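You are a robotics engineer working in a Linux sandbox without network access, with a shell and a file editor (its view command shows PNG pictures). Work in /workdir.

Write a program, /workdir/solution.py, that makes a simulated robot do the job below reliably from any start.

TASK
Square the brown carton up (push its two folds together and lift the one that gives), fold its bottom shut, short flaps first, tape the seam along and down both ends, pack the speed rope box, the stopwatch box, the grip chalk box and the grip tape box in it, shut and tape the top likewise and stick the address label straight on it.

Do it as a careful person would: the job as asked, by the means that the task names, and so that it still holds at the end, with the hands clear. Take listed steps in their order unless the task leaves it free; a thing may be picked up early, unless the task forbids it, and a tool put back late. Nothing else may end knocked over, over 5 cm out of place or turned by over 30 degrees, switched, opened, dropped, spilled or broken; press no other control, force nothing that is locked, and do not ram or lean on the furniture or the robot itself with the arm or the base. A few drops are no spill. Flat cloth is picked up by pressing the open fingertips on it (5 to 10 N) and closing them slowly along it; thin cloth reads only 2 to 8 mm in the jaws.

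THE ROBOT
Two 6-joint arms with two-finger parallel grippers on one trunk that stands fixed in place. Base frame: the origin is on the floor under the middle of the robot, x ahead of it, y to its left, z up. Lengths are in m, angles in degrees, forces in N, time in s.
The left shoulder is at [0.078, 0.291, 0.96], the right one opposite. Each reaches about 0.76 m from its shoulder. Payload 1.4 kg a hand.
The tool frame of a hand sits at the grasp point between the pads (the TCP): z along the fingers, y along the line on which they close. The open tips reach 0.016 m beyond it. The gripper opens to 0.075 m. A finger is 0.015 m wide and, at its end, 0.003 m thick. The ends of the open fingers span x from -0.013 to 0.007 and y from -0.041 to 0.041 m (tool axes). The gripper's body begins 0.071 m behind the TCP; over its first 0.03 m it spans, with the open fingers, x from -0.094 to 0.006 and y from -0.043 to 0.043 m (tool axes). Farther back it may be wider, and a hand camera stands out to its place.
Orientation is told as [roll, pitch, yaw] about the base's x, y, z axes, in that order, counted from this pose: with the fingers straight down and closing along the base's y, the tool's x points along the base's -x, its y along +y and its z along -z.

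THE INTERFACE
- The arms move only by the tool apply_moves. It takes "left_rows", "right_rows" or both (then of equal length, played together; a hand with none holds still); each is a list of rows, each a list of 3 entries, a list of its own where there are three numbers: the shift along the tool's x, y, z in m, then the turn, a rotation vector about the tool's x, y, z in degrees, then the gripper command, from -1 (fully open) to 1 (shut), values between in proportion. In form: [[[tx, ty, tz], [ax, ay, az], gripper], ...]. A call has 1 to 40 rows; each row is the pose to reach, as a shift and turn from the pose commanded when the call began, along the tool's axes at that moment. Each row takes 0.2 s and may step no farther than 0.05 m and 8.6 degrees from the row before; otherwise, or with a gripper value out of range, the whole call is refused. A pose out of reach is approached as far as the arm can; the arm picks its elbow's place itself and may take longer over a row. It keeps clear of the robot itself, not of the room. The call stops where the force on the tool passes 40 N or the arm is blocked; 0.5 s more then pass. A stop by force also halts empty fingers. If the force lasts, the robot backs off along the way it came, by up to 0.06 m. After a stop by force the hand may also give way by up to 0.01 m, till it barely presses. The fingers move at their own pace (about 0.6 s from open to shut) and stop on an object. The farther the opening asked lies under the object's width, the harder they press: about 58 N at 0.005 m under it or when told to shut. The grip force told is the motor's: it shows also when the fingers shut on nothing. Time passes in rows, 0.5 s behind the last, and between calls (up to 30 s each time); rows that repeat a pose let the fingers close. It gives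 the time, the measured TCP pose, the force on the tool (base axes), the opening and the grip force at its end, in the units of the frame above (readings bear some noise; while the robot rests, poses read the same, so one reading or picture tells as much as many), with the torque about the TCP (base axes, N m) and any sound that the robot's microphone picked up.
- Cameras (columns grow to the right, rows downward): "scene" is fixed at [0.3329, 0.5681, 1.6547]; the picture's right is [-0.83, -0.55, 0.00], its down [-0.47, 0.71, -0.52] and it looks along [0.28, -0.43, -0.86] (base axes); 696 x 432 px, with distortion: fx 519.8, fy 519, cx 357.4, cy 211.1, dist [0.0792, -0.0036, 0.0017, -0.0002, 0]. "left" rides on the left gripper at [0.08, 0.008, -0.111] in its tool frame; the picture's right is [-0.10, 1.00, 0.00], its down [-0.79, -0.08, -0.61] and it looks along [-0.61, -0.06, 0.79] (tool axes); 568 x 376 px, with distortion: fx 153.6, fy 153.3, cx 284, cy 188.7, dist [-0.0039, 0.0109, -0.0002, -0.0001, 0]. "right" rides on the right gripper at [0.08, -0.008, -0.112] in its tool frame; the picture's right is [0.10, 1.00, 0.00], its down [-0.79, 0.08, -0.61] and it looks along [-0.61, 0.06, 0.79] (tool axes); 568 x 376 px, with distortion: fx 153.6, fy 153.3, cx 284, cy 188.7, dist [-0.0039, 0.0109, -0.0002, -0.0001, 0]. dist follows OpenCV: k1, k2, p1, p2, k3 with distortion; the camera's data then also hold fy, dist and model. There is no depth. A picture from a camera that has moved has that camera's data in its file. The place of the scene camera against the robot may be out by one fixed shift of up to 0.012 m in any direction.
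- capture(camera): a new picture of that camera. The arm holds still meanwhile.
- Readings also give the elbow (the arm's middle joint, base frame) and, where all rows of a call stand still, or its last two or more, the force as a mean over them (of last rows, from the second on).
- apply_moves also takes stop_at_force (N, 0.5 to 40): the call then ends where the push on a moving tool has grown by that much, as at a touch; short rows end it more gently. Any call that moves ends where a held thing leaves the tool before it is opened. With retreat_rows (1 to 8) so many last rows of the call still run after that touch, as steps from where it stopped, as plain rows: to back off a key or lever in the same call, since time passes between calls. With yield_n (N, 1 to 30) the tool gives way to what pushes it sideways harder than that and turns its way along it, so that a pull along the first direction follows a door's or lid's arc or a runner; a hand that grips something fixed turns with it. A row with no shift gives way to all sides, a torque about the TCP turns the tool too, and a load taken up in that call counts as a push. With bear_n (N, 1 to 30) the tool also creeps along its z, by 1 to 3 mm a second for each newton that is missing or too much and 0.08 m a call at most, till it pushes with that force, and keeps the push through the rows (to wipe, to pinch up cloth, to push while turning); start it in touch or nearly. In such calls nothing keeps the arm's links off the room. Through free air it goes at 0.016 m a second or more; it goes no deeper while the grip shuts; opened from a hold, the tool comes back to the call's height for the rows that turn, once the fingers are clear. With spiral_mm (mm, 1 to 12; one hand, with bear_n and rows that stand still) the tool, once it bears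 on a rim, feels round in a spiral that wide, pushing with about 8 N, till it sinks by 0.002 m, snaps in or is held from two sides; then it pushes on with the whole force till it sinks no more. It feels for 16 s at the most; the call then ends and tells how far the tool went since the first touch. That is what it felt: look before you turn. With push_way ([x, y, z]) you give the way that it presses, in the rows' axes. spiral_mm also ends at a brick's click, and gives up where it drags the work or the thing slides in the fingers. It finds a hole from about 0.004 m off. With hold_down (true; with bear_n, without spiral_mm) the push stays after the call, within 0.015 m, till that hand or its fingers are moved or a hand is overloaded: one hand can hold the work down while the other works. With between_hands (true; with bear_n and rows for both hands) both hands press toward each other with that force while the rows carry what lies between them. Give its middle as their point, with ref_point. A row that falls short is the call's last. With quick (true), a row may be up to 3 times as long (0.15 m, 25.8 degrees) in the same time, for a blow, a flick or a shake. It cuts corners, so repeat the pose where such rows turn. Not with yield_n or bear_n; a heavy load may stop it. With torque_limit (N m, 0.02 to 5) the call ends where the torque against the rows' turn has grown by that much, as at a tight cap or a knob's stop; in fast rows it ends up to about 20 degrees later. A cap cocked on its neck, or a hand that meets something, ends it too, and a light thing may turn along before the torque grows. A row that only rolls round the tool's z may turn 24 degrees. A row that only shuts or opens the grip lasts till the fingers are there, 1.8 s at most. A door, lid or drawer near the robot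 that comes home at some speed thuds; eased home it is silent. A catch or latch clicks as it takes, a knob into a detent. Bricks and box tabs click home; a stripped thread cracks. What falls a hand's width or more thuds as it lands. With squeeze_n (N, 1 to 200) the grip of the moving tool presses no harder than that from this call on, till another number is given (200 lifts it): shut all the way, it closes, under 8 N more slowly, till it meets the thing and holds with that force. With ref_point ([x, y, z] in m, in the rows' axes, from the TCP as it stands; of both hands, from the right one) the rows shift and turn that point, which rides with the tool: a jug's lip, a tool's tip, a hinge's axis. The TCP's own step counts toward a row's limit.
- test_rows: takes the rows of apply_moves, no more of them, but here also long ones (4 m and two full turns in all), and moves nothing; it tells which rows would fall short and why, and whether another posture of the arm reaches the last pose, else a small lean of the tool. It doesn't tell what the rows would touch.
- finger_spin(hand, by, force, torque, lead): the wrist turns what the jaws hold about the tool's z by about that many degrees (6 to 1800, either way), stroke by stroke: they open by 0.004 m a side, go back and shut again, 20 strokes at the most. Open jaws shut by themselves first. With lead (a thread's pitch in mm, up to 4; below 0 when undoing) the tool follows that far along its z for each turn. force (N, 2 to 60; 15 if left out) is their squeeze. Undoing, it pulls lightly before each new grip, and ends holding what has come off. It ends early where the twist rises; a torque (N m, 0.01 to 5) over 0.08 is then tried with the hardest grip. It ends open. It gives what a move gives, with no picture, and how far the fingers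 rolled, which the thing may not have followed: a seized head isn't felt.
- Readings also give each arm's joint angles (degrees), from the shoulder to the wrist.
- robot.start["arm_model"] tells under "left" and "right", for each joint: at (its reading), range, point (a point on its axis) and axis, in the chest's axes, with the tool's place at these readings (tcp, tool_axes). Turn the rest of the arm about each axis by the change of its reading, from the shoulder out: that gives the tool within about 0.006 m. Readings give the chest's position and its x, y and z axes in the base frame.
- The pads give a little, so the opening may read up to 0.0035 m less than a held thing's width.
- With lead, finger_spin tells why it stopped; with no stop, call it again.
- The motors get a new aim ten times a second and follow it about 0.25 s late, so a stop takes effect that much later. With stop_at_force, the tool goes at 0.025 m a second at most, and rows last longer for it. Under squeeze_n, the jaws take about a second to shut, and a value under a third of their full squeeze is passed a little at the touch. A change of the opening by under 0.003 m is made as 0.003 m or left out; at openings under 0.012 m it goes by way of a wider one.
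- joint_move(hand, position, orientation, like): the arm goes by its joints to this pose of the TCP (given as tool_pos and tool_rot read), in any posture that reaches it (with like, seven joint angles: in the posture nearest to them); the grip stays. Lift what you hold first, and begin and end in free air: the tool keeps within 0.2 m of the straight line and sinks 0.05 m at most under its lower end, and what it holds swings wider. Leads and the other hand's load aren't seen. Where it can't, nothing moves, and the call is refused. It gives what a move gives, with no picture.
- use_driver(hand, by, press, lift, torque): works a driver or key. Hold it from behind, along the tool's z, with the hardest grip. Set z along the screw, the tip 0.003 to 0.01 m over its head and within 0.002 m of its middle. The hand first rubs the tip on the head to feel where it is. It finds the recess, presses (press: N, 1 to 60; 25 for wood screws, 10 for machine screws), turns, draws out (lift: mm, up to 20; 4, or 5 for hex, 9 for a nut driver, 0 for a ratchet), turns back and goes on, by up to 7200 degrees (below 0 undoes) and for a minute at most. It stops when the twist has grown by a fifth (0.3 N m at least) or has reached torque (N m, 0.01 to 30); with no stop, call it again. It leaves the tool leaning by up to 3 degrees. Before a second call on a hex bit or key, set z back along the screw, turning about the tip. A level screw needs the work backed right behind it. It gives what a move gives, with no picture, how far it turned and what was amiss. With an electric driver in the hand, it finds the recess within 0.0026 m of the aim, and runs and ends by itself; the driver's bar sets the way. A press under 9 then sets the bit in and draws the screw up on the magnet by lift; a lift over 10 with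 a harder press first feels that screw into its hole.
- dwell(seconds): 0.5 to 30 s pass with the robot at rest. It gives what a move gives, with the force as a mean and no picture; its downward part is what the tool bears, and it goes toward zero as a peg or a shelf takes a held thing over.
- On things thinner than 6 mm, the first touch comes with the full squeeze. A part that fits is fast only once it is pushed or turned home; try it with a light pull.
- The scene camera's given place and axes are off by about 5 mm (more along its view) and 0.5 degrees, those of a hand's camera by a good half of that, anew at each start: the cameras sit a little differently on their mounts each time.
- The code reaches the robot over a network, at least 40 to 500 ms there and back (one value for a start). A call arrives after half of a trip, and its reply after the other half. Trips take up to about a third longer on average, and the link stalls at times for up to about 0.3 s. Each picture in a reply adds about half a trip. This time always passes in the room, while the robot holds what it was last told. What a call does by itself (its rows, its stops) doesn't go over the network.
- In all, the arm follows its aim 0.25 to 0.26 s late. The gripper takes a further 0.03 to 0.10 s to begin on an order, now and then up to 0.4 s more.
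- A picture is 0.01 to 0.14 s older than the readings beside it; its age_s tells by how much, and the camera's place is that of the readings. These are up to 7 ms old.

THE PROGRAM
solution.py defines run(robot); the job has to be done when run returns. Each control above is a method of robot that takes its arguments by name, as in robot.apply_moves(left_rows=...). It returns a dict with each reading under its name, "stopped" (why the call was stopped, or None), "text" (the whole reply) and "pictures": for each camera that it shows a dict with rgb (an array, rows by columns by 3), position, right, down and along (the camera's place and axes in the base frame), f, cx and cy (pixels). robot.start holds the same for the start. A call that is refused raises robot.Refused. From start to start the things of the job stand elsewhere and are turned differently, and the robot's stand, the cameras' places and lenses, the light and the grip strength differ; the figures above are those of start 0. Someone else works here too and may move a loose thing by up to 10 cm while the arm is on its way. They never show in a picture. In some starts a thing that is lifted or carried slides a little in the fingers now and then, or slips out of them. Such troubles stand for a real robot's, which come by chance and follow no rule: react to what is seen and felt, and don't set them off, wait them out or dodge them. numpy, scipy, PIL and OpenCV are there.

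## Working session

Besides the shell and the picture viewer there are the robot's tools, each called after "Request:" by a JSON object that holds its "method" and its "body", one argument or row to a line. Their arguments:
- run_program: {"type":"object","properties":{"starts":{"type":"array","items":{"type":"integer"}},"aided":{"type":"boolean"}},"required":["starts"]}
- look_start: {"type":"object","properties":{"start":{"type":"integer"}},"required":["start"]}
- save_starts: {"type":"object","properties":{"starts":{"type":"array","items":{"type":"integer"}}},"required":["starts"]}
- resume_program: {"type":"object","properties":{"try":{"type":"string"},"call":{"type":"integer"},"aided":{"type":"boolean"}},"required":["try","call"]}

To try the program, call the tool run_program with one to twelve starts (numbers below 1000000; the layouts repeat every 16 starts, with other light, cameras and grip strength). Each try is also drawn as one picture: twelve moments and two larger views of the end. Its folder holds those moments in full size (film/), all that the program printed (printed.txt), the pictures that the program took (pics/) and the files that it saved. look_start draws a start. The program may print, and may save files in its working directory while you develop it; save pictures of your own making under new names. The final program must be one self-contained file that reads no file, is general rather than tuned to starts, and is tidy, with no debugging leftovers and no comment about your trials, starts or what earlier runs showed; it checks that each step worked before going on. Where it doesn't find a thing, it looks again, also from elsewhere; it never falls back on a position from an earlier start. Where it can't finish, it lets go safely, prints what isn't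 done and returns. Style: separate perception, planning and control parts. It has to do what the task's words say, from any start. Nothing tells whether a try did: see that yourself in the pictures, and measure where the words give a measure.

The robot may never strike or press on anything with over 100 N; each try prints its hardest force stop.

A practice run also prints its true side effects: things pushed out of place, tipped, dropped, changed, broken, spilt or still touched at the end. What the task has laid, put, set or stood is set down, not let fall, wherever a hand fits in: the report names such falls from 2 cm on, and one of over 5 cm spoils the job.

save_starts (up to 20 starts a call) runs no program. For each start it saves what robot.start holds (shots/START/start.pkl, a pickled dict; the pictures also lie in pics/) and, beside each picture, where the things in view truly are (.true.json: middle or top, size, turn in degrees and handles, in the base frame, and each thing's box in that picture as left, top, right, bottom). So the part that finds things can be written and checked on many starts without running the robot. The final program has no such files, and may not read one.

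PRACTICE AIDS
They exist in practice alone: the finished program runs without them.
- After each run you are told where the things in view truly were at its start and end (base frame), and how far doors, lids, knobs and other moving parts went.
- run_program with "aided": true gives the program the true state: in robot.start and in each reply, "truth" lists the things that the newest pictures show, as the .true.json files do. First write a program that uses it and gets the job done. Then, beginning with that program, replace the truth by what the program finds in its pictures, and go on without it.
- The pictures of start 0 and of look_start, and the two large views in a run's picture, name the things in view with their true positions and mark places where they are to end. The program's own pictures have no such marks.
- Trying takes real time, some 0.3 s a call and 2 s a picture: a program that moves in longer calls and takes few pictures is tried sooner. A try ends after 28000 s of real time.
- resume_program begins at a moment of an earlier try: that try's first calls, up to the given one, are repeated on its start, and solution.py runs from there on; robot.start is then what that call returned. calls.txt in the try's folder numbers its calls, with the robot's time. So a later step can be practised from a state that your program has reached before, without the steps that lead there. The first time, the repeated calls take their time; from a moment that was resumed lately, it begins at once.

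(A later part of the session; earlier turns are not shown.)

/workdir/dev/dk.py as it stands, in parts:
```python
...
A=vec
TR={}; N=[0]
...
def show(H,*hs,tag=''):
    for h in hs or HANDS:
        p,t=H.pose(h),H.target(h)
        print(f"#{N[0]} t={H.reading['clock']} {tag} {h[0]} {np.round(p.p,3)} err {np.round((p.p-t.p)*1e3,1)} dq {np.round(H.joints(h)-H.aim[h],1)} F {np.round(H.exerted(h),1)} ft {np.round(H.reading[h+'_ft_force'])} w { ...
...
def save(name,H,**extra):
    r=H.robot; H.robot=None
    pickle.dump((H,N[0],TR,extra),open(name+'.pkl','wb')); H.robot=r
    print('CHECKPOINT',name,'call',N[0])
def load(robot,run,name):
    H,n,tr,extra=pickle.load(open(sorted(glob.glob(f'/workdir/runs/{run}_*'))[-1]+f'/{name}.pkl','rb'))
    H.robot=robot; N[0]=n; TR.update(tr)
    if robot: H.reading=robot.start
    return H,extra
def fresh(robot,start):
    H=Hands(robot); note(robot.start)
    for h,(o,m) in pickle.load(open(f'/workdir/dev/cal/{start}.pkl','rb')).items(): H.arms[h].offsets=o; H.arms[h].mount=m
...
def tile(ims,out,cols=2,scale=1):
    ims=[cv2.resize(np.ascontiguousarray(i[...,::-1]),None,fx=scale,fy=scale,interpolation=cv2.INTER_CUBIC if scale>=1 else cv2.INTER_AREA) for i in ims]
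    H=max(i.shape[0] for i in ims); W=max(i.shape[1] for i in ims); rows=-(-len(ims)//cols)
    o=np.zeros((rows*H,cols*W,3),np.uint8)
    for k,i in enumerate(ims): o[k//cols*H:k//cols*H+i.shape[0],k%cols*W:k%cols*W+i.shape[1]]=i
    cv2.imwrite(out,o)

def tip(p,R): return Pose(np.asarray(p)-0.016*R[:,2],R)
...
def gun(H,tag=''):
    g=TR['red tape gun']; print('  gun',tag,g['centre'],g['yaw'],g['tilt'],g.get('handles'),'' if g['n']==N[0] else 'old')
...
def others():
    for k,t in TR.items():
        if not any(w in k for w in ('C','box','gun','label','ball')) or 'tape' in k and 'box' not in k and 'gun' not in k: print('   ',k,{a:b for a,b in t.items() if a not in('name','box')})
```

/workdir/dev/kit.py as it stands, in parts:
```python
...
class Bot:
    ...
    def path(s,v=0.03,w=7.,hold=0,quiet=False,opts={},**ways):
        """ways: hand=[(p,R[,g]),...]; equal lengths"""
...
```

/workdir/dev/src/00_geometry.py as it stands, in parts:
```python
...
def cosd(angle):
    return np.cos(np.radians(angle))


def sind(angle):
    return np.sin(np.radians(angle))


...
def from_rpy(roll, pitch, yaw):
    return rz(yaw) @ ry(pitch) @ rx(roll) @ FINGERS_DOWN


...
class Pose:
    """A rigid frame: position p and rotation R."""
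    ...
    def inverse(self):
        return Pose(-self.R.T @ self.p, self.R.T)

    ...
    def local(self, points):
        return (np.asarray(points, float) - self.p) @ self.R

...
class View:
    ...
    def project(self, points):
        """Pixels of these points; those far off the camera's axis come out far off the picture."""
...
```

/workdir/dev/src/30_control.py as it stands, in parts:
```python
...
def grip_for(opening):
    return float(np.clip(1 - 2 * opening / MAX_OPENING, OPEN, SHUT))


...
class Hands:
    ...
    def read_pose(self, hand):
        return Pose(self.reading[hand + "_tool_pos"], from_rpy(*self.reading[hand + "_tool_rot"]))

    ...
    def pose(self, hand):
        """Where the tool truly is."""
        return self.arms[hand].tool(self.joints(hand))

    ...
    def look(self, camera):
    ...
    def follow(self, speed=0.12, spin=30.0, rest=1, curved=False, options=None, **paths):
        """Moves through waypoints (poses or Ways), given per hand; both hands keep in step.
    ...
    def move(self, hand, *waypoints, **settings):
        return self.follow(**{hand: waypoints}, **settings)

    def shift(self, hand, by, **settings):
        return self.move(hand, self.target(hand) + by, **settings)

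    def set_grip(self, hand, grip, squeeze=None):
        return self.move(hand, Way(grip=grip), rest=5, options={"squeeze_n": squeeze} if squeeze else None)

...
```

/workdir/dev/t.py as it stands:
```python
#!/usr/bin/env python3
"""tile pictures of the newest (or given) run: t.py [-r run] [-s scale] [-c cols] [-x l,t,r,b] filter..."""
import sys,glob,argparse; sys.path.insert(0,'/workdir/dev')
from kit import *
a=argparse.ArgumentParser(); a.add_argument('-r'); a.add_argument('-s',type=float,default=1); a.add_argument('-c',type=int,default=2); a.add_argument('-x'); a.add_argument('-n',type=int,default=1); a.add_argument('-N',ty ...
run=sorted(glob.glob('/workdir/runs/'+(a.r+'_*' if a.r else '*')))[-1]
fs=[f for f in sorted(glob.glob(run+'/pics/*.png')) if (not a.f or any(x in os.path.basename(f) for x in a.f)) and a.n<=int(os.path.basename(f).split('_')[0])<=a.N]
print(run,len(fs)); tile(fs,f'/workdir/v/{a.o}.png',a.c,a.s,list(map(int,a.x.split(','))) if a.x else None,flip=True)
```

```bash
cd /workdir; cat >> dev/dk.py <<'E'
ROLLER=A(0.141,-0.05,0)
def gunpose(W,x,z,a,y=0):
    R=W.R@np.column_stack([(-cosd(a),0,-sind(a)),(-sind(a),0,cosd(a)),(0,1,0)])
    return Pose(W.at(x,y,z)-R@ROLLER,R)
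E
cat > solution.py <<'E'
import sys; sys.path.insert(0,'/workdir/dev')
from dk import *
def run(robot):
    H,e=load(robot,'015','held'); h='right'; grasp=e['grasp']
    H.load[h]=(4.5,grasp.local(A(0.02,0,-0.005)))
    G=Pose(A(0.42,-0.44,0.749),rz(58))
    H.move(h,(G+0.04*Z)@grasp,curved=True); H.move(h,(G+0.002*Z)@grasp,speed=0.05,rest=3); H.load[h]=None; H.move(h,G@grasp,rest=2)
    H.set_grip(h,grip_for(0.06)); H.shift(h,0.08*Z); H.look(h); gun(H)
    g=TR['red tape gun']; G=Pose([*g['centre'][:2],0.749],rz(g['yaw']))
    grasp=Pose(A(-0.062,-0.017,-0.006),from_rpy(0,20,180)); P=G@grasp
    H.move(h,P@Pose(A(0,0,-0.08)),curved=True); H.move(h,P,speed=0.06,rest=3); show(H,h); H.look(h)
    H.set_grip(h,SHUT); H.look(h); gun(H); H.load[h]=(4.5,grasp.local(A(0.02,0,-0.005)))
    H.shift(h,0.12*Z,rest=3); show(H,h); H.look(h); gun(H)
    save('held',H,grasp=grasp)
    W=Pose(A(0.42,-0.10,0.733),rz(125))
    L=tip(A(0.36,0.06,0.731),from_rpy(-20,0,-30))
    H.follow(curved=True,left=[Way(L+0.05*Z,SHUT)],right=[gunpose(W,-0.06,0.08,60)@grasp],rest=3); show(H); H.look('left'); gun(H); print(gunpose(W,-0.06,0.08,60).p)
    H.move('left',L,Way(push=-10*Z),speed=0.05)
    def step(x,z,a,f=0,tag=''):
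        H.move(h,Way(gunpose(W,x,z+0.012,a)@grasp,push=-f*Z,at=grasp.local(ROLLER)),speed=0.04,rest=3)
        show(H,h,tag=f'{x} {z} {a} {f}'); print('     roller by arm',np.round(W.local((H.pose(h)@grasp.inverse()).at(ROLLER)),4)); H.look('left'); gun(H); others()
    step(-0.06,0.02,60); step(-0.06,0,60); step(-0.06,0,60,5); step(-0.03,0,60,5); step(0.02,0,60,5); H.look('scene')
    save('laid',H,grasp=grasp)
    step(0.02,0.03,60); step(0.02,0.04,90); H.look('scene')
E
```

```text
(no output)
```

Request:
{"method": "resume_program", "body": {
  "try": "015_start9",
  "call": 10,
  "aided": true
}}

```text
start 9: the program ran to its end; ended at 76 s after 32 calls; force stops 0; side effects: pp carton left is still touched; pp gun is still touched; picture: runs/017_start9/film.png
truly, at the start (base frame, m): brown carton middle [0.385, 0.005, 0.724], turned -90.0 degrees; speed rope box middle [0.447, 0.346, 0.738], turned 101.0 degrees; brown carton inside top [0.343, 0.005, 0.8], turned -90.0 degrees; stopwatch box middle [0.315, 0.2, 0.734], turned 3.0 degrees; grip chalk box middle [0.476, 0.181, 0.738], turned 15.0 degrees; grip tape box middle [0.598, 0.126, 0.737], turned -85.0 degrees; address label middle [0.586, -0.26, 0.795], turned -90.0 degrees; red tape gun middle [0.414, -0.426, 0.749], turned 10.0 degrees; brown carton left bottom flap middle [0.303, 0.03, 0.73], turned to 0.0 degrees (shut 90.0, open 0.0); brown carton left wall middle [0.385, 0.03, 0.73], turned to 2.0 degrees (shut 90.0, open 0.0); brown carton front bottom flap middle [0.299, 0.005, 0.724], turned to 0.0 degrees (shut 90.0, open 0.0); brown carton left top flap middle [0.467, 0.03, 0.73], turned to 0.0 degrees (shut 90.0, open 0.0); brown carton front top flap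 middle [0.471, 0.005, 0.724], turned to 0.0 degrees (shut 90.0, open 0.0); brown carton right bottom flap middle [0.303, -0.17, 0.726], turned to -0.0 degrees (shut 90.0, open 0.0); game ball middle [0.305, -0.715, 0.733], turned 90.0 degrees; brown carton right wall middle [0.385, -0.17, 0.726], turned to 2.0 degrees (shut 90.0, open 0.0)
truly, at the end (base frame, m): brown carton middle [0.385, 0.005, 0.724], turned -90.0 degrees; speed rope box middle [0.447, 0.346, 0.738], turned 101.0 degrees; brown carton inside top [0.343, 0.005, 0.8], turned -90.0 degrees; stopwatch box middle [0.315, 0.2, 0.734], turned 3.0 degrees; grip chalk box middle [0.476, 0.181, 0.738], turned 15.0 degrees; grip tape box middle [0.598, 0.126, 0.737], turned -85.0 degrees; address label middle [0.586, -0.26, 0.795], turned -90.0 degrees; brown carton left wall middle [0.385, 0.03, 0.73], turned to 2.0 degrees (shut 90.0, open 0.0); brown carton left bottom flap middle [0.302, 0.03, 0.73], turned to 0.0 degrees (shut 90.0, open 0.0); red tape gun middle [0.436, -0.127, 0.924], turned -132.0 degrees; brown carton front bottom flap middle [0.298, 0.005, 0.724], turned to 0.0 degrees (shut 90.0, open 0.0); brown carton left top flap middle [0.467, 0.03, 0.73], turned to 0.0 degrees (shut 90.0, open 0.0); brown carton front top flap middle [0.471, 0.005, 0.724], turned to 0.0 degrees (shut 90.0, open 0.0); brown carton back wall middle [0.385, -0.145, 0.733], turned to 178.0 degrees (shut 90.0, open 0.0); brown carton back bottom flap middle [0.299, -0.145, 0.733], turned to 0.0 degrees (shut 90.0, open 0.0); brown carton back top flap middle [0.471, -0.145, 0.733], turned to 0.5 degrees (shut 90.0, open 0.0)
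truly, parts that move: brown carton left bottom flap turns from 90 (shut) to 0 (open) degrees: 0 at the start, 0 to 0 on the way, 0 at the end; brown carton left wall turns from 90 (shut) to 0 (open) degrees: 2 at the start, 2 to 2 on the way, 2 at the end; brown carton front bottom flap turns from 90 (shut) to 0 (open) degrees: 0 at the start, 0 to 0 on the way, 0 at the end; brown carton left top flap turns from 90 (shut) to 0 (open) degrees: 0 at the start, 0 to 0 on the way, 0 at the end; brown carton front top flap turns from 90 (shut) to 0 (open) degrees: 0 at the start, 0 to 0 on the way, 0 at the end; brown carton right bottom flap turns from 90 (shut) to 0 (open) degrees: -0 at the start, -0 to -0 on the way, 0 at the end; brown carton right wall turns from 90 (shut) to 0 (open) degrees: 2 at the start, 2 to 2 on the way, 2 at the end; brown carton back wall turns from 90 (shut) to 0 (open) degrees: 178 at the start, 178 to 178 on the way, 178 at the end
r [ 0.373 -0.022  0.938] err [ 1.1 -1.5  0.5] dq [ 0.   0.  -0.4  0.8  0.8  0.1] F [ 2.5  2.5 -5.5] ft [-2. -5.  2.] w 0.0217
     roller by arm [0.0173 0.0017 0.0129]
  gun  [0.398, -0.07, 0.894] -57.0 89 [[0.363, -0.017, 0.964]] 
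    rod grip {'centre': [0.395, -0.742, 0.73], 'size': [0.02, 0.02, 0.056], 'yaw': -32.0, 'tilt': 90, 'foot_top_z': [0.72, 0.74], 'n': 23}
    bearing clip {'centre': [0.305, -0.779, 0.729], 'size': [0.019, 0.026, 0.018], 'yaw': -90.0, 'tilt': 0, 'foot_top_z': [0.72, 0.738], 'n': 23}
    striker rod {'centre': [0.49, -0.792, 0.763], 'size': [0.063, 0.013, 0.272], 'yaw': 90.0, 'tilt': 90, 'foot_top_z': [0.732, 0.795], 'n': 23}
    keeper rod {'centre': [0.55, -0.792, 0.763], 'size': [0.063, 0.013, 0.272], 'yaw': -90.0, 'tilt': 90, 'foot_top_z': [0.732, 0.795], 'n': 19}
CHECKPOINT laid call 37
#38 t=70.7 0.02 0.03 60 0 r [ 0.373 -0.023  0.969] err [ 1.3 -2.9  1.7] dq [-0.2 -0.3  0.   0.   0.9  1.2] F [ 0.1  0.7 -0.2] ft [ 1. -2. -9.] w 0.0217
     roller by arm [0.0201 0.0006 0.0425]
  gun  [0.396, -0.069, 0.922] -57.0 90 [[0.362, -0.017, 0.994]] 
    rod grip {'centre': [0.395, -0.742, 0.73], 'size': [0.02, 0.02, 0.056], 'yaw': -32.0, 'tilt': 90, 'foot_top_z': [0.72, 0.74], 'n': 23}
    bearing clip {'centre': [0.305, -0.779, 0.729], 'size': [0.019, 0.026, 0.018], 'yaw': -90.0, 'tilt': 0, 'foot_top_z': [0.72, 0.738], 'n': 23}
    striker rod {'centre': [0.49, -0.792, 0.763], 'size': [0.063, 0.013, 0.272], 'yaw': 90.0, 'tilt': 90, 'foot_top_z': [0.732, 0.795], 'n': 23}
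    keeper rod {'centre': [0.55, -0.792, 0.763], 'size': [0.063, 0.013, 0.272], 'yaw': -90.0, 'tilt': 90, 'foot_top_z': [0.732, 0.795], 'n': 19}
#40 t=75.1 0.02 0.04 90 0 r [ 0.432 -0.108  0.987] err [-0.5 -0.8 -0.8] dq [-0.2 -0.1  0.4 -0.5 -0.2  0.5] F [ 0.9  0.6 -0.9] ft [-7. -2. -7.] w 0.0217
     roller by arm [0.0214 0.0002 0.0515]
  gun  [0.436, -0.127, 0.924] -133.0 89 [[0.427, -0.112, 1.017]] 
    rod grip {'centre': [0.395, -0.742, 0.73], 'size': [0.02, 0.02, 0.056], 'yaw': -32.0, 'tilt': 90, 'foot_top_z': [0.72, 0.74], 'n': 23}
    bearing clip {'centre': [0.305, -0.779, 0.729], 'size': [0.019, 0.026, 0.018], 'yaw': -90.0, 'tilt': 0, 'foot_top_z': [0.72, 0.738], 'n': 23}
    striker rod {'centre': [0.49, -0.792, 0.763], 'size': [0.063, 0.013, 0.272], 'yaw': 90.0, 'tilt': 90, 'foot_top_z': [0.732, 0.795], 'n': 23}
    keeper rod {'centre': [0.55, -0.792, 0.763], 'size': [0.063, 0.013, 0.272], 'yaw': -90.0, 'tilt': 90, 'foot_top_z': [0.732, 0.795], 'n': 19}
```

```bash
cd /workdir; sed -i "s/if not any(w in k for w in ('C','box','gun','label','ball')) or/if not any(w in k for w in ('C','box','gun','label','ball','rod','clip')) or/" dev/dk.py; grep -v "rod\|clip" runs/017_start9/printed.txt | cut -c1-200; python3 dev/t.py -c 3 -s 0.9 -n 15 left scene
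```

```text
  gun  [0.42, -0.442, 0.749] 59.0 0 [[0.387, -0.531, 0.749]] 
#18 t=38.7  r [ 0.402 -0.505  0.743] err [-1.1 -1.  -0.3] dq [-0.1 -0.4  0.7 -0.6  0.4  0.5] F [-0.2  0.4  0.5] ft [-0. -1.  2.] w 0.0597
  gun  [0.42, -0.442, 0.749] 59.0 0 [[0.387, -0.531, 0.749]] 
#22 t=44.3  r [ 0.403 -0.502  0.861] err [-0.   1.9 -2.4] dq [0.2 0.3 0.1 0.1 0.1 0.9] F [-0.4 -0.6  1.3] ft [ 0. -0. -7.] w 0.0217
  gun  [0.42, -0.441, 0.865] 59.0 1 [[0.386, -0.53, 0.865]] 
CHECKPOINT held call 23
#24 t=52.2  l [0.361 0.064 0.796] err [-1.7 -0.3  0.1] dq [ 0.1 -0.3  0.5 -0.3 -0.1  0.2] F [0.1 0.3 0.4] ft [-1.  1.  2.] w 0.0
#24 t=52.2  r [ 0.419 -0.084  1.008] err [1.3 1.6 2.7] dq [ 0.1  0.1 -0.3 -0.4  0.  -0.1] F [-0.2 -0.2 -0.2] ft [ 5.  4. -2.] w 0.0217
  gun  [0.442, -0.13, 0.962] -55.0 90 [[0.407, -0.078, 1.034]] 
[ 0.4388 -0.1269  0.9601]
#27 t=58.0 -0.06 0.02 60 0 r [ 0.418 -0.085  0.959] err [0.1 1.1 1.6] dq [ 0.3  0.  -0.2 -0.1  0.4 -0.1] F [ 2.6  1.  -1.4] ft [ 0. -0.  1.] w 0.0217
     roller by arm [-0.06   -0.0013  0.0339]
  gun  [0.442, -0.131, 0.914] -56.0 90 [[0.406, -0.079, 0.985]] 
#29 t=60.2 -0.06 0 60 0 r [ 0.418 -0.085  0.94 ] err [0.6 1.4 2.2] dq [ 0.3  0.  -0.2 -0.3  0.4 -0.2] F [ 2.4  0.9 -1.5] ft [1. 1. 0.] w 0.0217
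     roller by arm [-0.0603 -0.0025  0.0146]
  gun  [0.443, -0.13, 0.895] -56.0 90 [[0.407, -0.078, 0.966]] 
#31 t=62.5 -0.06 0 60 5 r [ 0.417 -0.086  0.936] err [-0.9  0.4 -1.1] dq [ 0.3  0.2  0.3 -0.7  0.3 -0.3] F [ 3.7  2.2 -7.1] ft [-0.  0.  3.] w 0.0217
     roller by arm [-0.0605  0.0001  0.0115]
  gun  [0.442, -0.131, 0.894] -56.0 90 [[0.406, -0.079, 0.965]] 
#33 t=64.9 -0.03 0 60 5 r [ 0.402 -0.065  0.937] err [ 1.9 -3.6 -0.8] dq [-0.3  0.2 -0.   0.1  0.7 -0.1] F [ 0.2  1.6 -5. ] ft [-3. -5.  1.] w 0.0217
     roller by arm [-0.0351  0.0022  0.0117]
  gun  [0.427, -0.112, 0.893] -57.0 90 [[0.392, -0.059, 0.964]] 
#35 t=67.9 0.02 0 60 5 r [ 0.373 -0.022  0.938] err [ 1.1 -1.5  0.5] dq [ 0.   0.  -0.4  0.8  0.8  0.1] F [ 2.5  2.5 -5.5] ft [-2. -5.  2.] w 0.0217
     roller by arm [0.0173 0.0017 0.0129]
  gun  [0.398, -0.07, 0.894] -57.0 89 [[0.363, -0.017, 0.964]] 
CHECKPOINT laid call 37
#38 t=70.7 0.02 0.03 60 0 r [ 0.373 -0.023  0.969] err [ 1.3 -2.9  1.7] dq [-0.2 -0.3  0.   0.   0.9  1.2] F [ 0.1  0.7 -0.2] ft [ 1. -2. -9.] w 0.0217
     roller by arm [0.0201 0.0006 0.0425]
  gun  [0.396, -0.069, 0.922] -57.0 90 [[0.362, -0.017, 0.994]] 
#40 t=75.1 0.02 0.04 90 0 r [ 0.432 -0.108  0.987] err [-0.5 -0.8 -0.8] dq [-0.2 -0.1  0.4 -0.5 -0.2  0.5] F [ 0.9  0.6 -0.9] ft [-7. -2. -7.] w 0.0217
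     roller by arm [0.0214 0.0002 0.0515]
  gun  [0.436, -0.127, 0.924] -133.0 89 [[0.427, -0.112, 1.017]] 
/workdir/runs/017_start9 10
```

View /workdir/v/a.png

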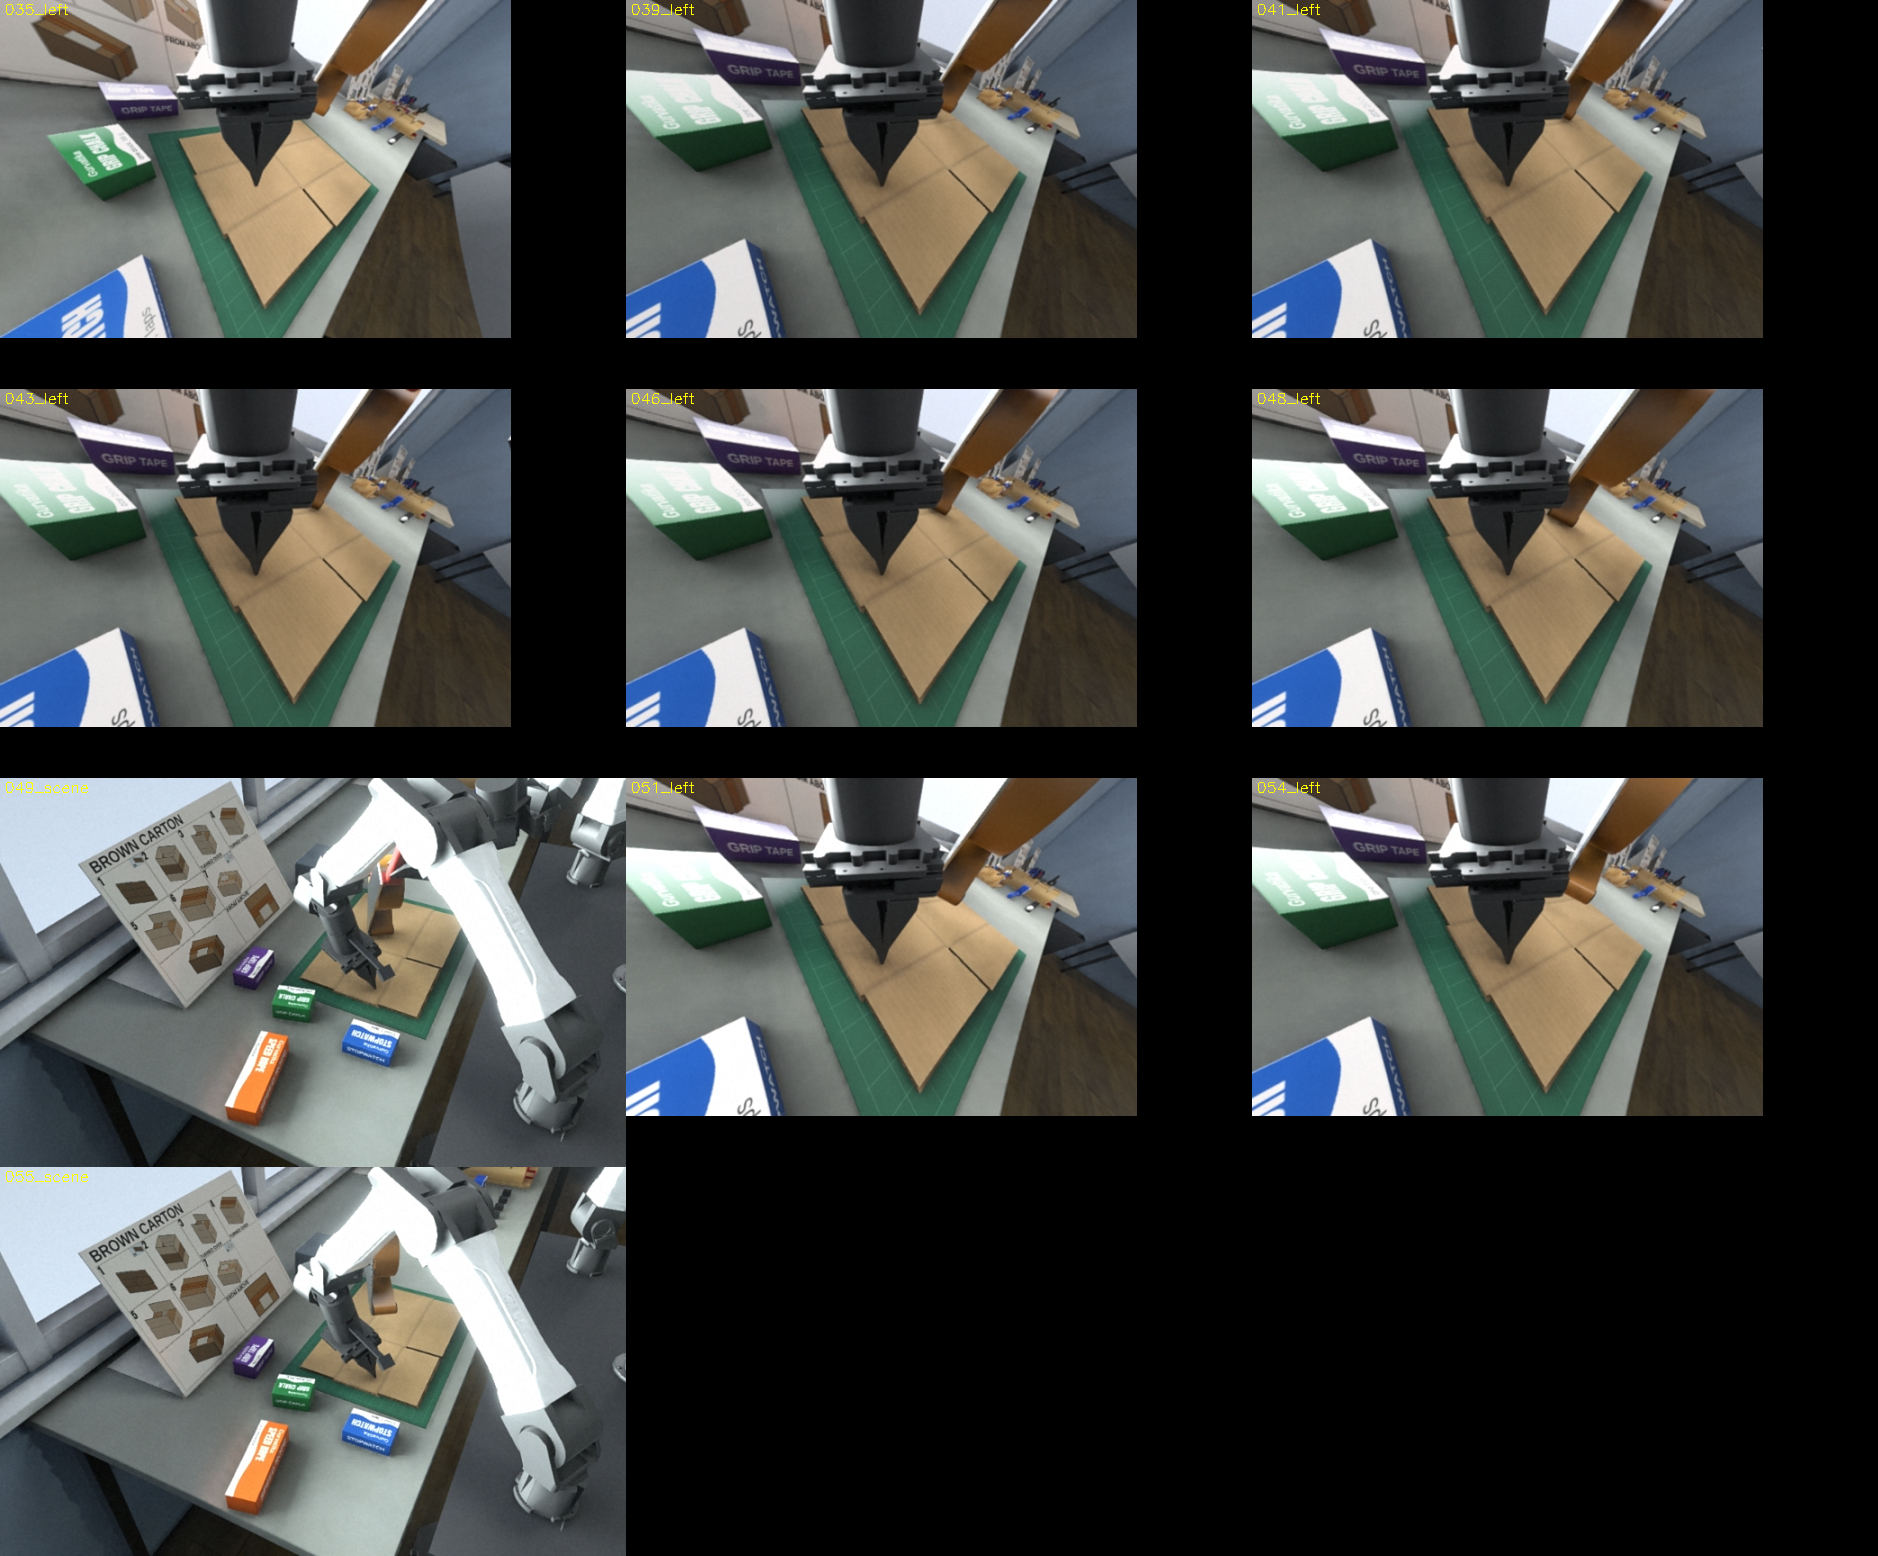

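```bash
cd /workdir; cat > solution.py <<'E'
import sys; sys.path.insert(0,'/workdir/dev')
from dk import *
def run(robot):
    H,e=load(robot,'017','laid'); h='right'; grasp=e['grasp']
    W=Pose(A(0.42,-0.10,0.733),rz(125)); V=[]
    def step(x,z,a,f=0,look=True):
        H.move(h,Way(gunpose(W,x,z+0.012,a)@grasp,push=-f*Z,at=grasp.local(ROLLER)),speed=0.04,rest=3)
        if not look: return
        show(H,h,tag=f'{x} {z} {a} {f}'); G=H.pose(h)@grasp.inverse(); print('     roller by arm',np.round(W.local(G.at(ROLLER)),4),G.p); V.append(H.look('left')); V[-1].c=G.at(ROLLER); gun(H); others()
    step(0.02,0.02,60,look=False); step(-0.06,0.02,60,look=False)
    for a in (60,90,35):
        step(-0.06,0.0,a,0,False); step(-0.06,0.0,a,14); step(0.0,0.0,a,14); step(0,0.03,a); step(-0.06,0.02,a,look=False)
    save('x',H,grasp=grasp,V=V)
    tile([crop(v,v.c,45) for v in V],'/workdir/v/a.png',5,3.2)
E
cat >> dev/dk.py <<'E'
def crop(v,point,r,gamma=0.8):
    c=v.project(np.asarray(point)); im=cv2.getRectSubPix(v.rgb,(2*r,2*r),(float(c[0]),float(c[1])))
    im=(255*(im/255.)**gamma).astype(np.uint8)
    return im[::-1,::-1] if v.name in HANDS else im
E
```

```text
(no output)
```

Request:
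{"method": "resume_program", "body": {
  "try": "017_start9",
  "call": 27,
  "aided": true
}}

```text
start 9: the program ran to its end; ended at 111 s after 26 calls; force stops 0; side effects: pp carton left is still touched; pp gun is still touched; picture: runs/018_start9/film.png
truly, at the start (base frame, m): brown carton middle [0.385, 0.005, 0.724], turned -90.0 degrees; speed rope box middle [0.447, 0.346, 0.738], turned 101.0 degrees; brown carton inside top [0.343, 0.005, 0.8], turned -90.0 degrees; stopwatch box middle [0.315, 0.2, 0.734], turned 3.0 degrees; grip chalk box middle [0.476, 0.181, 0.738], turned 15.0 degrees; grip tape box middle [0.598, 0.126, 0.737], turned -85.0 degrees; address label middle [0.586, -0.26, 0.795], turned -90.0 degrees; red tape gun middle [0.414, -0.426, 0.749], turned 10.0 degrees; brown carton left bottom flap middle [0.303, 0.03, 0.73], turned to 0.0 degrees (shut 90.0, open 0.0); brown carton left wall middle [0.385, 0.03, 0.73], turned to 2.0 degrees (shut 90.0, open 0.0); brown carton front bottom flap middle [0.299, 0.005, 0.724], turned to 0.0 degrees (shut 90.0, open 0.0); brown carton left top flap middle [0.467, 0.03, 0.73], turned to 0.0 degrees (shut 90.0, open 0.0); brown carton front top flap middle [0.471, 0.005, 0.724], turned to 0.0 degrees (shut 90.0, open 0.0); brown carton right bottom flap middle [0.303, -0.17, 0.726], turned to -0.0 degrees (shut 90.0, open 0.0); game ball middle [0.305, -0.715, 0.733], turned 90.0 degrees; brown carton right wall middle [0.385, -0.17, 0.726], turned to 2.0 degrees (shut 90.0, open 0.0)
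truly, at the end (base frame, m): brown carton middle [0.385, 0.005, 0.724], turned -90.0 degrees; speed rope box middle [0.447, 0.346, 0.738], turned 101.0 degrees; brown carton inside top [0.342, 0.004, 0.8], turned -90.0 degrees; stopwatch box middle [0.315, 0.2, 0.734], turned 3.0 degrees; grip chalk box middle [0.476, 0.181, 0.738], turned 15.0 degrees; grip tape box middle [0.598, 0.126, 0.737], turned -85.0 degrees; address label middle [0.586, -0.26, 0.795], turned -90.0 degrees; brown carton left wall middle [0.384, 0.03, 0.73], turned to 2.0 degrees (shut 90.0, open 0.0); brown carton left bottom flap middle [0.302, 0.029, 0.73], turned to 0.0 degrees (shut 90.0, open 0.0); brown carton front bottom flap middle [0.298, 0.004, 0.724], turned to 0.0 degrees (shut 90.0, open 0.0); red tape gun middle [0.468, -0.149, 0.931], turned -54.0 degrees; brown carton left top flap middle [0.467, 0.03, 0.73], turned to 0.0 degrees (shut 90.0, open 0.0); brown carton front top flap middle [0.471, 0.005, 0.724], turned to 0.0 degrees (shut 90.0, open 0.0); brown carton back wall middle [0.385, -0.145, 0.733], turned to 178.0 degrees (shut 90.0, open 0.0); brown carton back bottom flap middle [0.299, -0.146, 0.733], turned to 0.0 degrees (shut 90.0, open 0.0); brown carton back top flap middle [0.471, -0.145, 0.733], turned to 0.5 degrees (shut 90.0, open 0.0)
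truly, parts that move: brown carton left bottom flap turns from 90 (shut) to 0 (open) degrees: 0 at the start, 0 to 0 on the way, 0 at the end; brown carton left wall turns from 90 (shut) to 0 (open) degrees: 2 at the start, 2 to 2 on the way, 2 at the end; brown carton front bottom flap turns from 90 (shut) to 0 (open) degrees: 0 at the start, 0 to 0 on the way, 0 at the end; brown carton left top flap turns from 90 (shut) to 0 (open) degrees: 0 at the start, 0 to 0 on the way, 0 at the end; brown carton front top flap turns from 90 (shut) to 0 (open) degrees: 0 at the start, 0 to 0 on the way, 0 at the end; brown carton right bottom flap turns from 90 (shut) to 0 (open) degrees: -0 at the start, -0 to -0 on the way, -0 at the end; brown carton right wall turns from 90 (shut) to 0 (open) degrees: 2 at the start, 2 to 2 on the way, 2 at the end; brown carton back wall turns from 90 (shut) to 0 (open) degrees: 178 at the start, 178 to 178 on the way, 178 at the end
2 -0.2052  0.8918]
  gun  [0.475, -0.208, 0.894] -62.0 86 [[0.444, -0.154, 0.965]] 
#43 t=70.9 0.0 0.0 60 14 r [ 0.426 -0.117  0.934] err [ 42.8 -80.4  -3.7] dq [-17.3  -4.6   1.6   6.2 -14.9  -7.8] F [-124.   -29.4   62.1] ft [3. 0. 3.] w 0.0217
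     roller by arm [-0.0981  0.0292  0.0129] [ 0.4445 -0.1621  0.8911]
  gun  [0.448, -0.169, 0.893] -65.0 84 [[0.417, -0.11, 0.961]] 
#45 t=73.8 0 0.03 60 0 r [ 0.429 -0.101  1.01 ] err [ 46.1 -64.2  42.4] dq [-15.5  -7.5   0.9  -0.1 -13.8  -5.4] F [-110.   -34.7   39.3] ft [ 2. -1. -9.] w 0.0217
     roller by arm [-0.0806 -0.0169  0.0851] [ 0.4535 -0.1402  0.9644]
  gun  [0.455, -0.145, 0.963] -49.0 94 [[0.415, -0.096, 1.034]] 
#49 t=83.7 -0.06 0.0 90 14 r [ 0.507 -0.243  0.946] err [ 28.3 -70.7  -1.9] dq [-12.3   5.5 -12.4  16.6 -10.   -6.6] F [ 63.1  36.1 -52.7] ft [-2.  2. -1.] w 0.0217
     roller by arm [-0.1236  0.0371  0.0137] [ 0.5042 -0.2618  0.8843]
  gun  [0.504, -0.262, 0.886] -170.0 84 [[0.505, -0.246, 0.98]] 
#51 t=87.0 0.0 0.0 90 14 r [ 0.48  -0.21   0.951] err [ 35.7 -86.2   2.7] dq [-15.7   2.4  -8.2  12.4 -11.3 -10.7] F [ 90.6  50.9 -73.3] ft [ 5. -1.  3.] w 0.0217
     roller by arm [-0.1016  0.0355  0.0143] [ 0.4819 -0.2326  0.8904]
  gun  [0.482, -0.237, 0.891] -111.0 85 [[0.476, -0.213, 0.983]] 
#53 t=89.9 0 0.03 90 0 r [ 0.493 -0.191  1.031] err [ 48.9 -66.9  53.1] dq [-14.5   1.5  -9.4   3.1 -12.6  -2.4] F [ 88.3  51.5 -42.6] ft [ 1. -1. -7.] w 0.0217
     roller by arm [-0.0847 -0.0234  0.0953] [ 0.5026 -0.2049  0.9689]
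  gun  [0.502, -0.209, 0.968] 27.0 95 [[0.485, -0.198, 1.061]] 
#57 t=102.0 -0.06 0.0 35 14 r [ 0.427 -0.082  0.9  ] err [ 52.6 -57.5  11.5] dq [-16.2  -4.5   4.3  -2.9 -17.6  -0.8] F [-116.9  -24.3   24.9] ft [-2.  2.  2.] w 0.0217
     roller by arm [-0.127  -0.0172  0.0136] [ 0.4578 -0.1332  0.874 ]
  gun  [0.462, -0.142, 0.873] -55.0 91 [[0.414, -0.073, 0.918]] 
#59 t=105.2 0.0 0.0 35 14 r [ 0.395 -0.038  0.899] err [ 55.1 -62.4  10.6] dq [-15.3  -5.    9.4 -10.2 -17.   -3. ] F [-93.5 -22.1  12.4] ft [-2. -5.  4.] w 0.0217
     roller by arm [-0.0734 -0.0201  0.0137] [ 0.4269 -0.0885  0.8735]
  gun  [0.433, -0.1, 0.873] -54.0 91 [[0.384, -0.031, 0.916]] 
#61 t=108.1 0 0.03 35 0 r [ 0.395 -0.043  0.966] err [ 54.4 -67.3  47.7] dq [-13.7  -9.5   8.8 -11.  -11.5  -8.9] F [-84.  -16.9   4.1] ft [ 0. -2. -8.] w 0.0217
     roller by arm [-0.0889 -0.0198  0.0924] [ 0.4259 -0.0956  0.9449]
  gun  [0.431, -0.106, 0.943] -54.0 96 [[0.381, -0.034, 0.98]] 
CHECKPOINT x call 63
```

View /workdir/v/a.png

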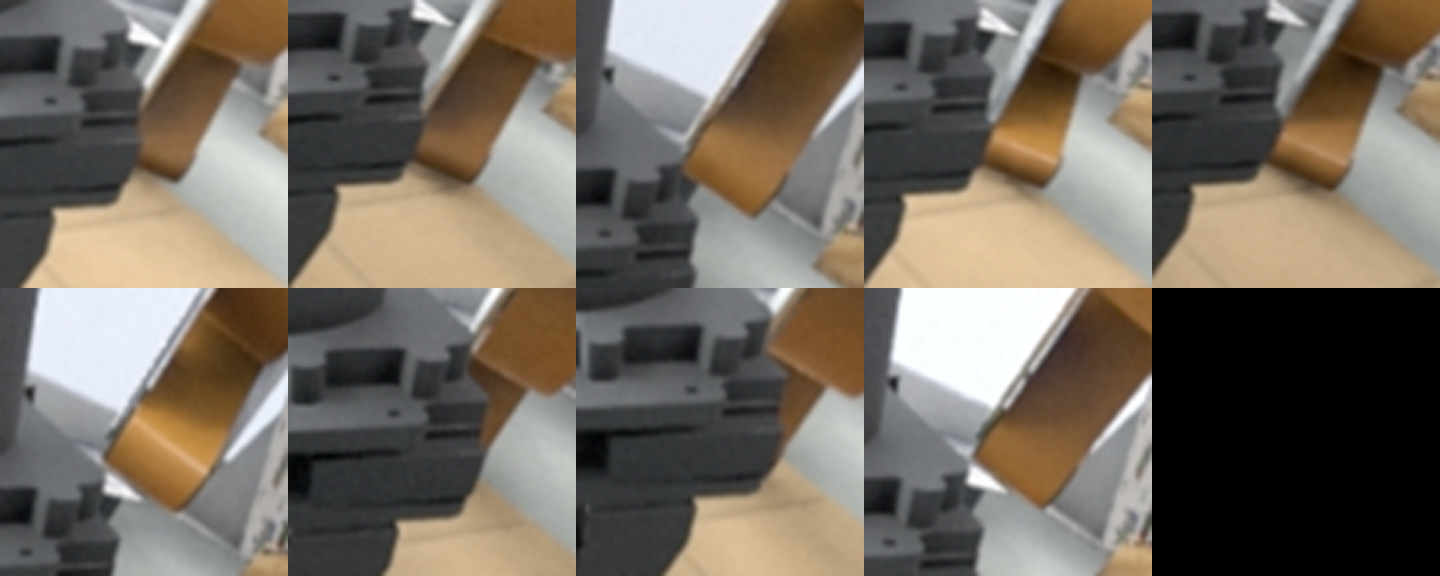

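```bash
cd /workdir; python3 - <<'E'
s=open('dev/dk.py').read()
s=s.replace("    if robot: H.reading=robot.start\n","    if robot:\n        assert max(H.read_pose(h).gap(Pose(robot.start[h+'_tool_pos'],from_rpy(*robot.start[h+'_tool_rot'])))[0] for h in HANDS)<0.004, f'checkpoint is at call {n}'\n        H.reading=robot.start\n")
open('dev/dk.py','w').write(s)
E
```

```text
(no output)
```

Request:
{"method": "resume_program", "body": {
  "try": "017_start9",
  "call": 37,
  "aided": true
}}

```text
start 9: the program ran to its end; ended at 122 s after 26 calls; force stops 0; side effects: pp carton left is still touched; pp gun is still touched; picture: runs/019_start9/film.png
truly, at the start (base frame, m): brown carton middle [0.385, 0.005, 0.724], turned -90.0 degrees; speed rope box middle [0.447, 0.346, 0.738], turned 101.0 degrees; brown carton inside top [0.343, 0.005, 0.8], turned -90.0 degrees; stopwatch box middle [0.315, 0.2, 0.734], turned 3.0 degrees; grip chalk box middle [0.476, 0.181, 0.738], turned 15.0 degrees; grip tape box middle [0.598, 0.126, 0.737], turned -85.0 degrees; address label middle [0.586, -0.26, 0.795], turned -90.0 degrees; red tape gun middle [0.414, -0.426, 0.749], turned 10.0 degrees; brown carton left bottom flap middle [0.303, 0.03, 0.73], turned to 0.0 degrees (shut 90.0, open 0.0); brown carton left wall middle [0.385, 0.03, 0.73], turned to 2.0 degrees (shut 90.0, open 0.0); brown carton front bottom flap middle [0.299, 0.005, 0.724], turned to 0.0 degrees (shut 90.0, open 0.0); brown carton left top flap middle [0.467, 0.03, 0.73], turned to 0.0 degrees (shut 90.0, open 0.0); brown carton front top flap middle [0.471, 0.005, 0.724], turned to 0.0 degrees (shut 90.0, open 0.0); brown carton right bottom flap middle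 [0.303, -0.17, 0.726], turned to -0.0 degrees (shut 90.0, open 0.0); game ball middle [0.305, -0.715, 0.733], turned 90.0 degrees; brown carton right wall middle [0.385, -0.17, 0.726], turned to 2.0 degrees (shut 90.0, open 0.0)
truly, at the end (base frame, m): brown carton middle [0.384, 0.004, 0.724], turned -90.0 degrees; speed rope box middle [0.447, 0.346, 0.738], turned 101.0 degrees; brown carton inside top [0.342, 0.004, 0.8], turned -90.0 degrees; stopwatch box middle [0.315, 0.2, 0.734], turned 3.0 degrees; grip chalk box middle [0.476, 0.181, 0.738], turned 15.0 degrees; grip tape box middle [0.598, 0.126, 0.737], turned -85.0 degrees; address label middle [0.586, -0.26, 0.795], turned -90.0 degrees; brown carton left wall middle [0.384, 0.03, 0.73], turned to 2.0 degrees (shut 90.0, open 0.0); brown carton left bottom flap middle [0.302, 0.029, 0.73], turned to 0.0 degrees (shut 90.0, open 0.0); red tape gun middle [0.409, -0.082, 0.887], turned -56.0 degrees; brown carton front bottom flap middle [0.298, 0.004, 0.724], turned to 0.0 degrees (shut 90.0, open 0.0); brown carton left top flap middle [0.467, 0.03, 0.73], turned to 0.0 degrees (shut 90.0, open 0.0); brown carton front top flap middle [0.471, 0.005, 0.724], turned to 0.0 degrees (shut 90.0, open 0.0); brown carton back wall middle [0.385, -0.145, 0.733], turned to 178.0 degrees (shut 90.0, open 0.0); brown carton back bottom flap middle [0.299, -0.146, 0.733], turned to 0.0 degrees (shut 90.0, open 0.0); brown carton back top flap middle [0.471, -0.145, 0.733], turned to 0.5 degrees (shut 90.0, open 0.0)
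truly, parts that move: brown carton left bottom flap turns from 90 (shut) to 0 (open) degrees: 0 at the start, 0 to 0 on the way, 0 at the end; brown carton left wall turns from 90 (shut) to 0 (open) degrees: 2 at the start, 2 to 2 on the way, 2 at the end; brown carton front bottom flap turns from 90 (shut) to 0 (open) degrees: 0 at the start, 0 to 0 on the way, 0 at the end; brown carton left top flap turns from 90 (shut) to 0 (open) degrees: 0 at the start, 0 to 0 on the way, 0 at the end; brown carton front top flap turns from 90 (shut) to 0 (open) degrees: 0 at the start, 0 to 0 on the way, 0 at the end; brown carton right bottom flap turns from 90 (shut) to 0 (open) degrees: -0 at the start, -0 to -0 on the way, -0 at the end; brown carton right wall turns from 90 (shut) to 0 (open) degrees: 2 at the start, 2 to 2 on the way, 2 at the end; brown carton back wall turns from 90 (shut) to 0 (open) degrees: 178 at the start, 178 to 178 on the way, 178 at the end
 1.3   2.1 -14.3] ft [ 0.  1. 13.] w 0.0217
     roller by arm [-0.0575  0.0001  0.0083] [ 0.4378 -0.1249  0.8884]
  gun  [0.442, -0.13, 0.894] -55.0 90 [[0.406, -0.078, 0.965]] 
#43 t=81.5 0.0 0.0 60 14 r [ 0.386 -0.046  0.931] err [ 2.8 -8.8 -6.2] dq [-0.5  0.6 -0.1  1.4  1.3 -1.6] F [  1.7   4.6 -13.7] ft [ 0. -5.  8.] w 0.0217
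     roller by arm [-0.0166  0.0108  0.0094] [ 0.4061 -0.0893  0.8881]
  gun  [0.412, -0.098, 0.892] -60.0 88 [[0.378, -0.04, 0.96]] 
#45 t=84.4 0 0.03 60 0 r [ 0.384 -0.039  0.968] err [ 0.5 -2.1  1. ] dq [-0.1 -0.3 -0.2  0.6  0.8  1.5] F [ 0.7  0.8 -0.1] ft [ 0. -1. -8.] w 0.0217
     roller by arm [0.002  0.0016 0.0415] [ 0.4036 -0.0794  0.9222]
  gun  [0.407, -0.085, 0.922] -57.0 90 [[0.373, -0.033, 0.994]] 
#49 t=94.2 -0.06 0.0 90 14 r [ 0.48  -0.174  0.946] err [ 1.3 -0.9 -1.8] dq [-0.3  0.5 -0.6  0.7 -0.3  0.4] F [  4.5   1.4 -14.3] ft [-4.  0.  8.] w 0.0217
     roller by arm [-0.0587  0.0012  0.0107] [ 0.4834 -0.1906  0.884 ]
  gun  [0.485, -0.192, 0.888] -152.0 89 [[0.476, -0.177, 0.981]] 
#51 t=97.5 0.0 0.0 90 14 r [ 0.45  -0.135  0.949] err [  6.1 -11.3   1.2] dq [-0.7 -0.2  0.1 -0.3  2.1 -2.5] F [  2.9   3.1 -14.5] ft [ 5. -0.  9.] w 0.0217
     roller by arm [-0.0238  0.0003  0.0116] [ 0.4562 -0.1551  0.8882]
  gun  [0.46, -0.16, 0.891] -57.0 90 [[0.447, -0.14, 0.983]] 
#53 t=100.3 0 0.03 90 0 r [ 0.447 -0.128  0.98 ] err [ 2.7 -4.1  1.5] dq [-0.2 -0.1 -0.3  0.3  1.4  0.5] F [-0.4  0.9  0.2] ft [ 0. -2. -8.] w 0.0217
     roller by arm [-0.0048 -0.0006  0.0435] [ 0.4508 -0.1452  0.9175]
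  gun  [0.451, -0.149, 0.916] -116.0 89 [[0.442, -0.133, 1.009]] 
#57 t=112.5 -0.06 0.0 35 14 r [ 0.373 -0.023  0.884] err [-1.9  2.3 -4.8] dq [ 0.2  0.6 -0.   0.1 -0.5  1. ] F [  5.    4.6 -12.8] ft [-1. -2. 10.] w 0.0217
     roller by arm [-0.0552 -0.0001  0.0052] [ 0.4029 -0.0753  0.8612]
  gun  [0.409, -0.083, 0.867] -56.0 90 [[0.361, -0.011, 0.905]] 
#59 t=115.7 0.0 0.0 35 14 r [0.341 0.019 0.881] err [ 0.5 -4.8 -7.8] dq [-0.4  0.4  0.2  1.4 -0.   1.1] F [  2.8   5.9 -10.2] ft [ 2. -5.  9.] w 0.0217
     roller by arm [-0.0043  0.0072  0.0045] [ 0.3698 -0.0343  0.8592]
  gun  [0.377, -0.043, 0.865] -58.0 89 [[0.329, 0.031, 0.9]] 
#61 t=118.5 0 0.03 35 0 r [0.341 0.025 0.918] err [ 0.7  0.6 -0.6] dq [-0.2 -0.1 -0.3  0.6 -0.   2.1] F [-0.9 -0.3  1.2] ft [ 1. -2. -8.] w 0.0217
     roller by arm [ 0.005  -0.0006  0.0365] [ 0.3701 -0.0278  0.8942]
  gun  [0.376, -0.033, 0.895] -56.0 90 [[0.328, 0.038, 0.936]] 
CHECKPOINT x call 63
```

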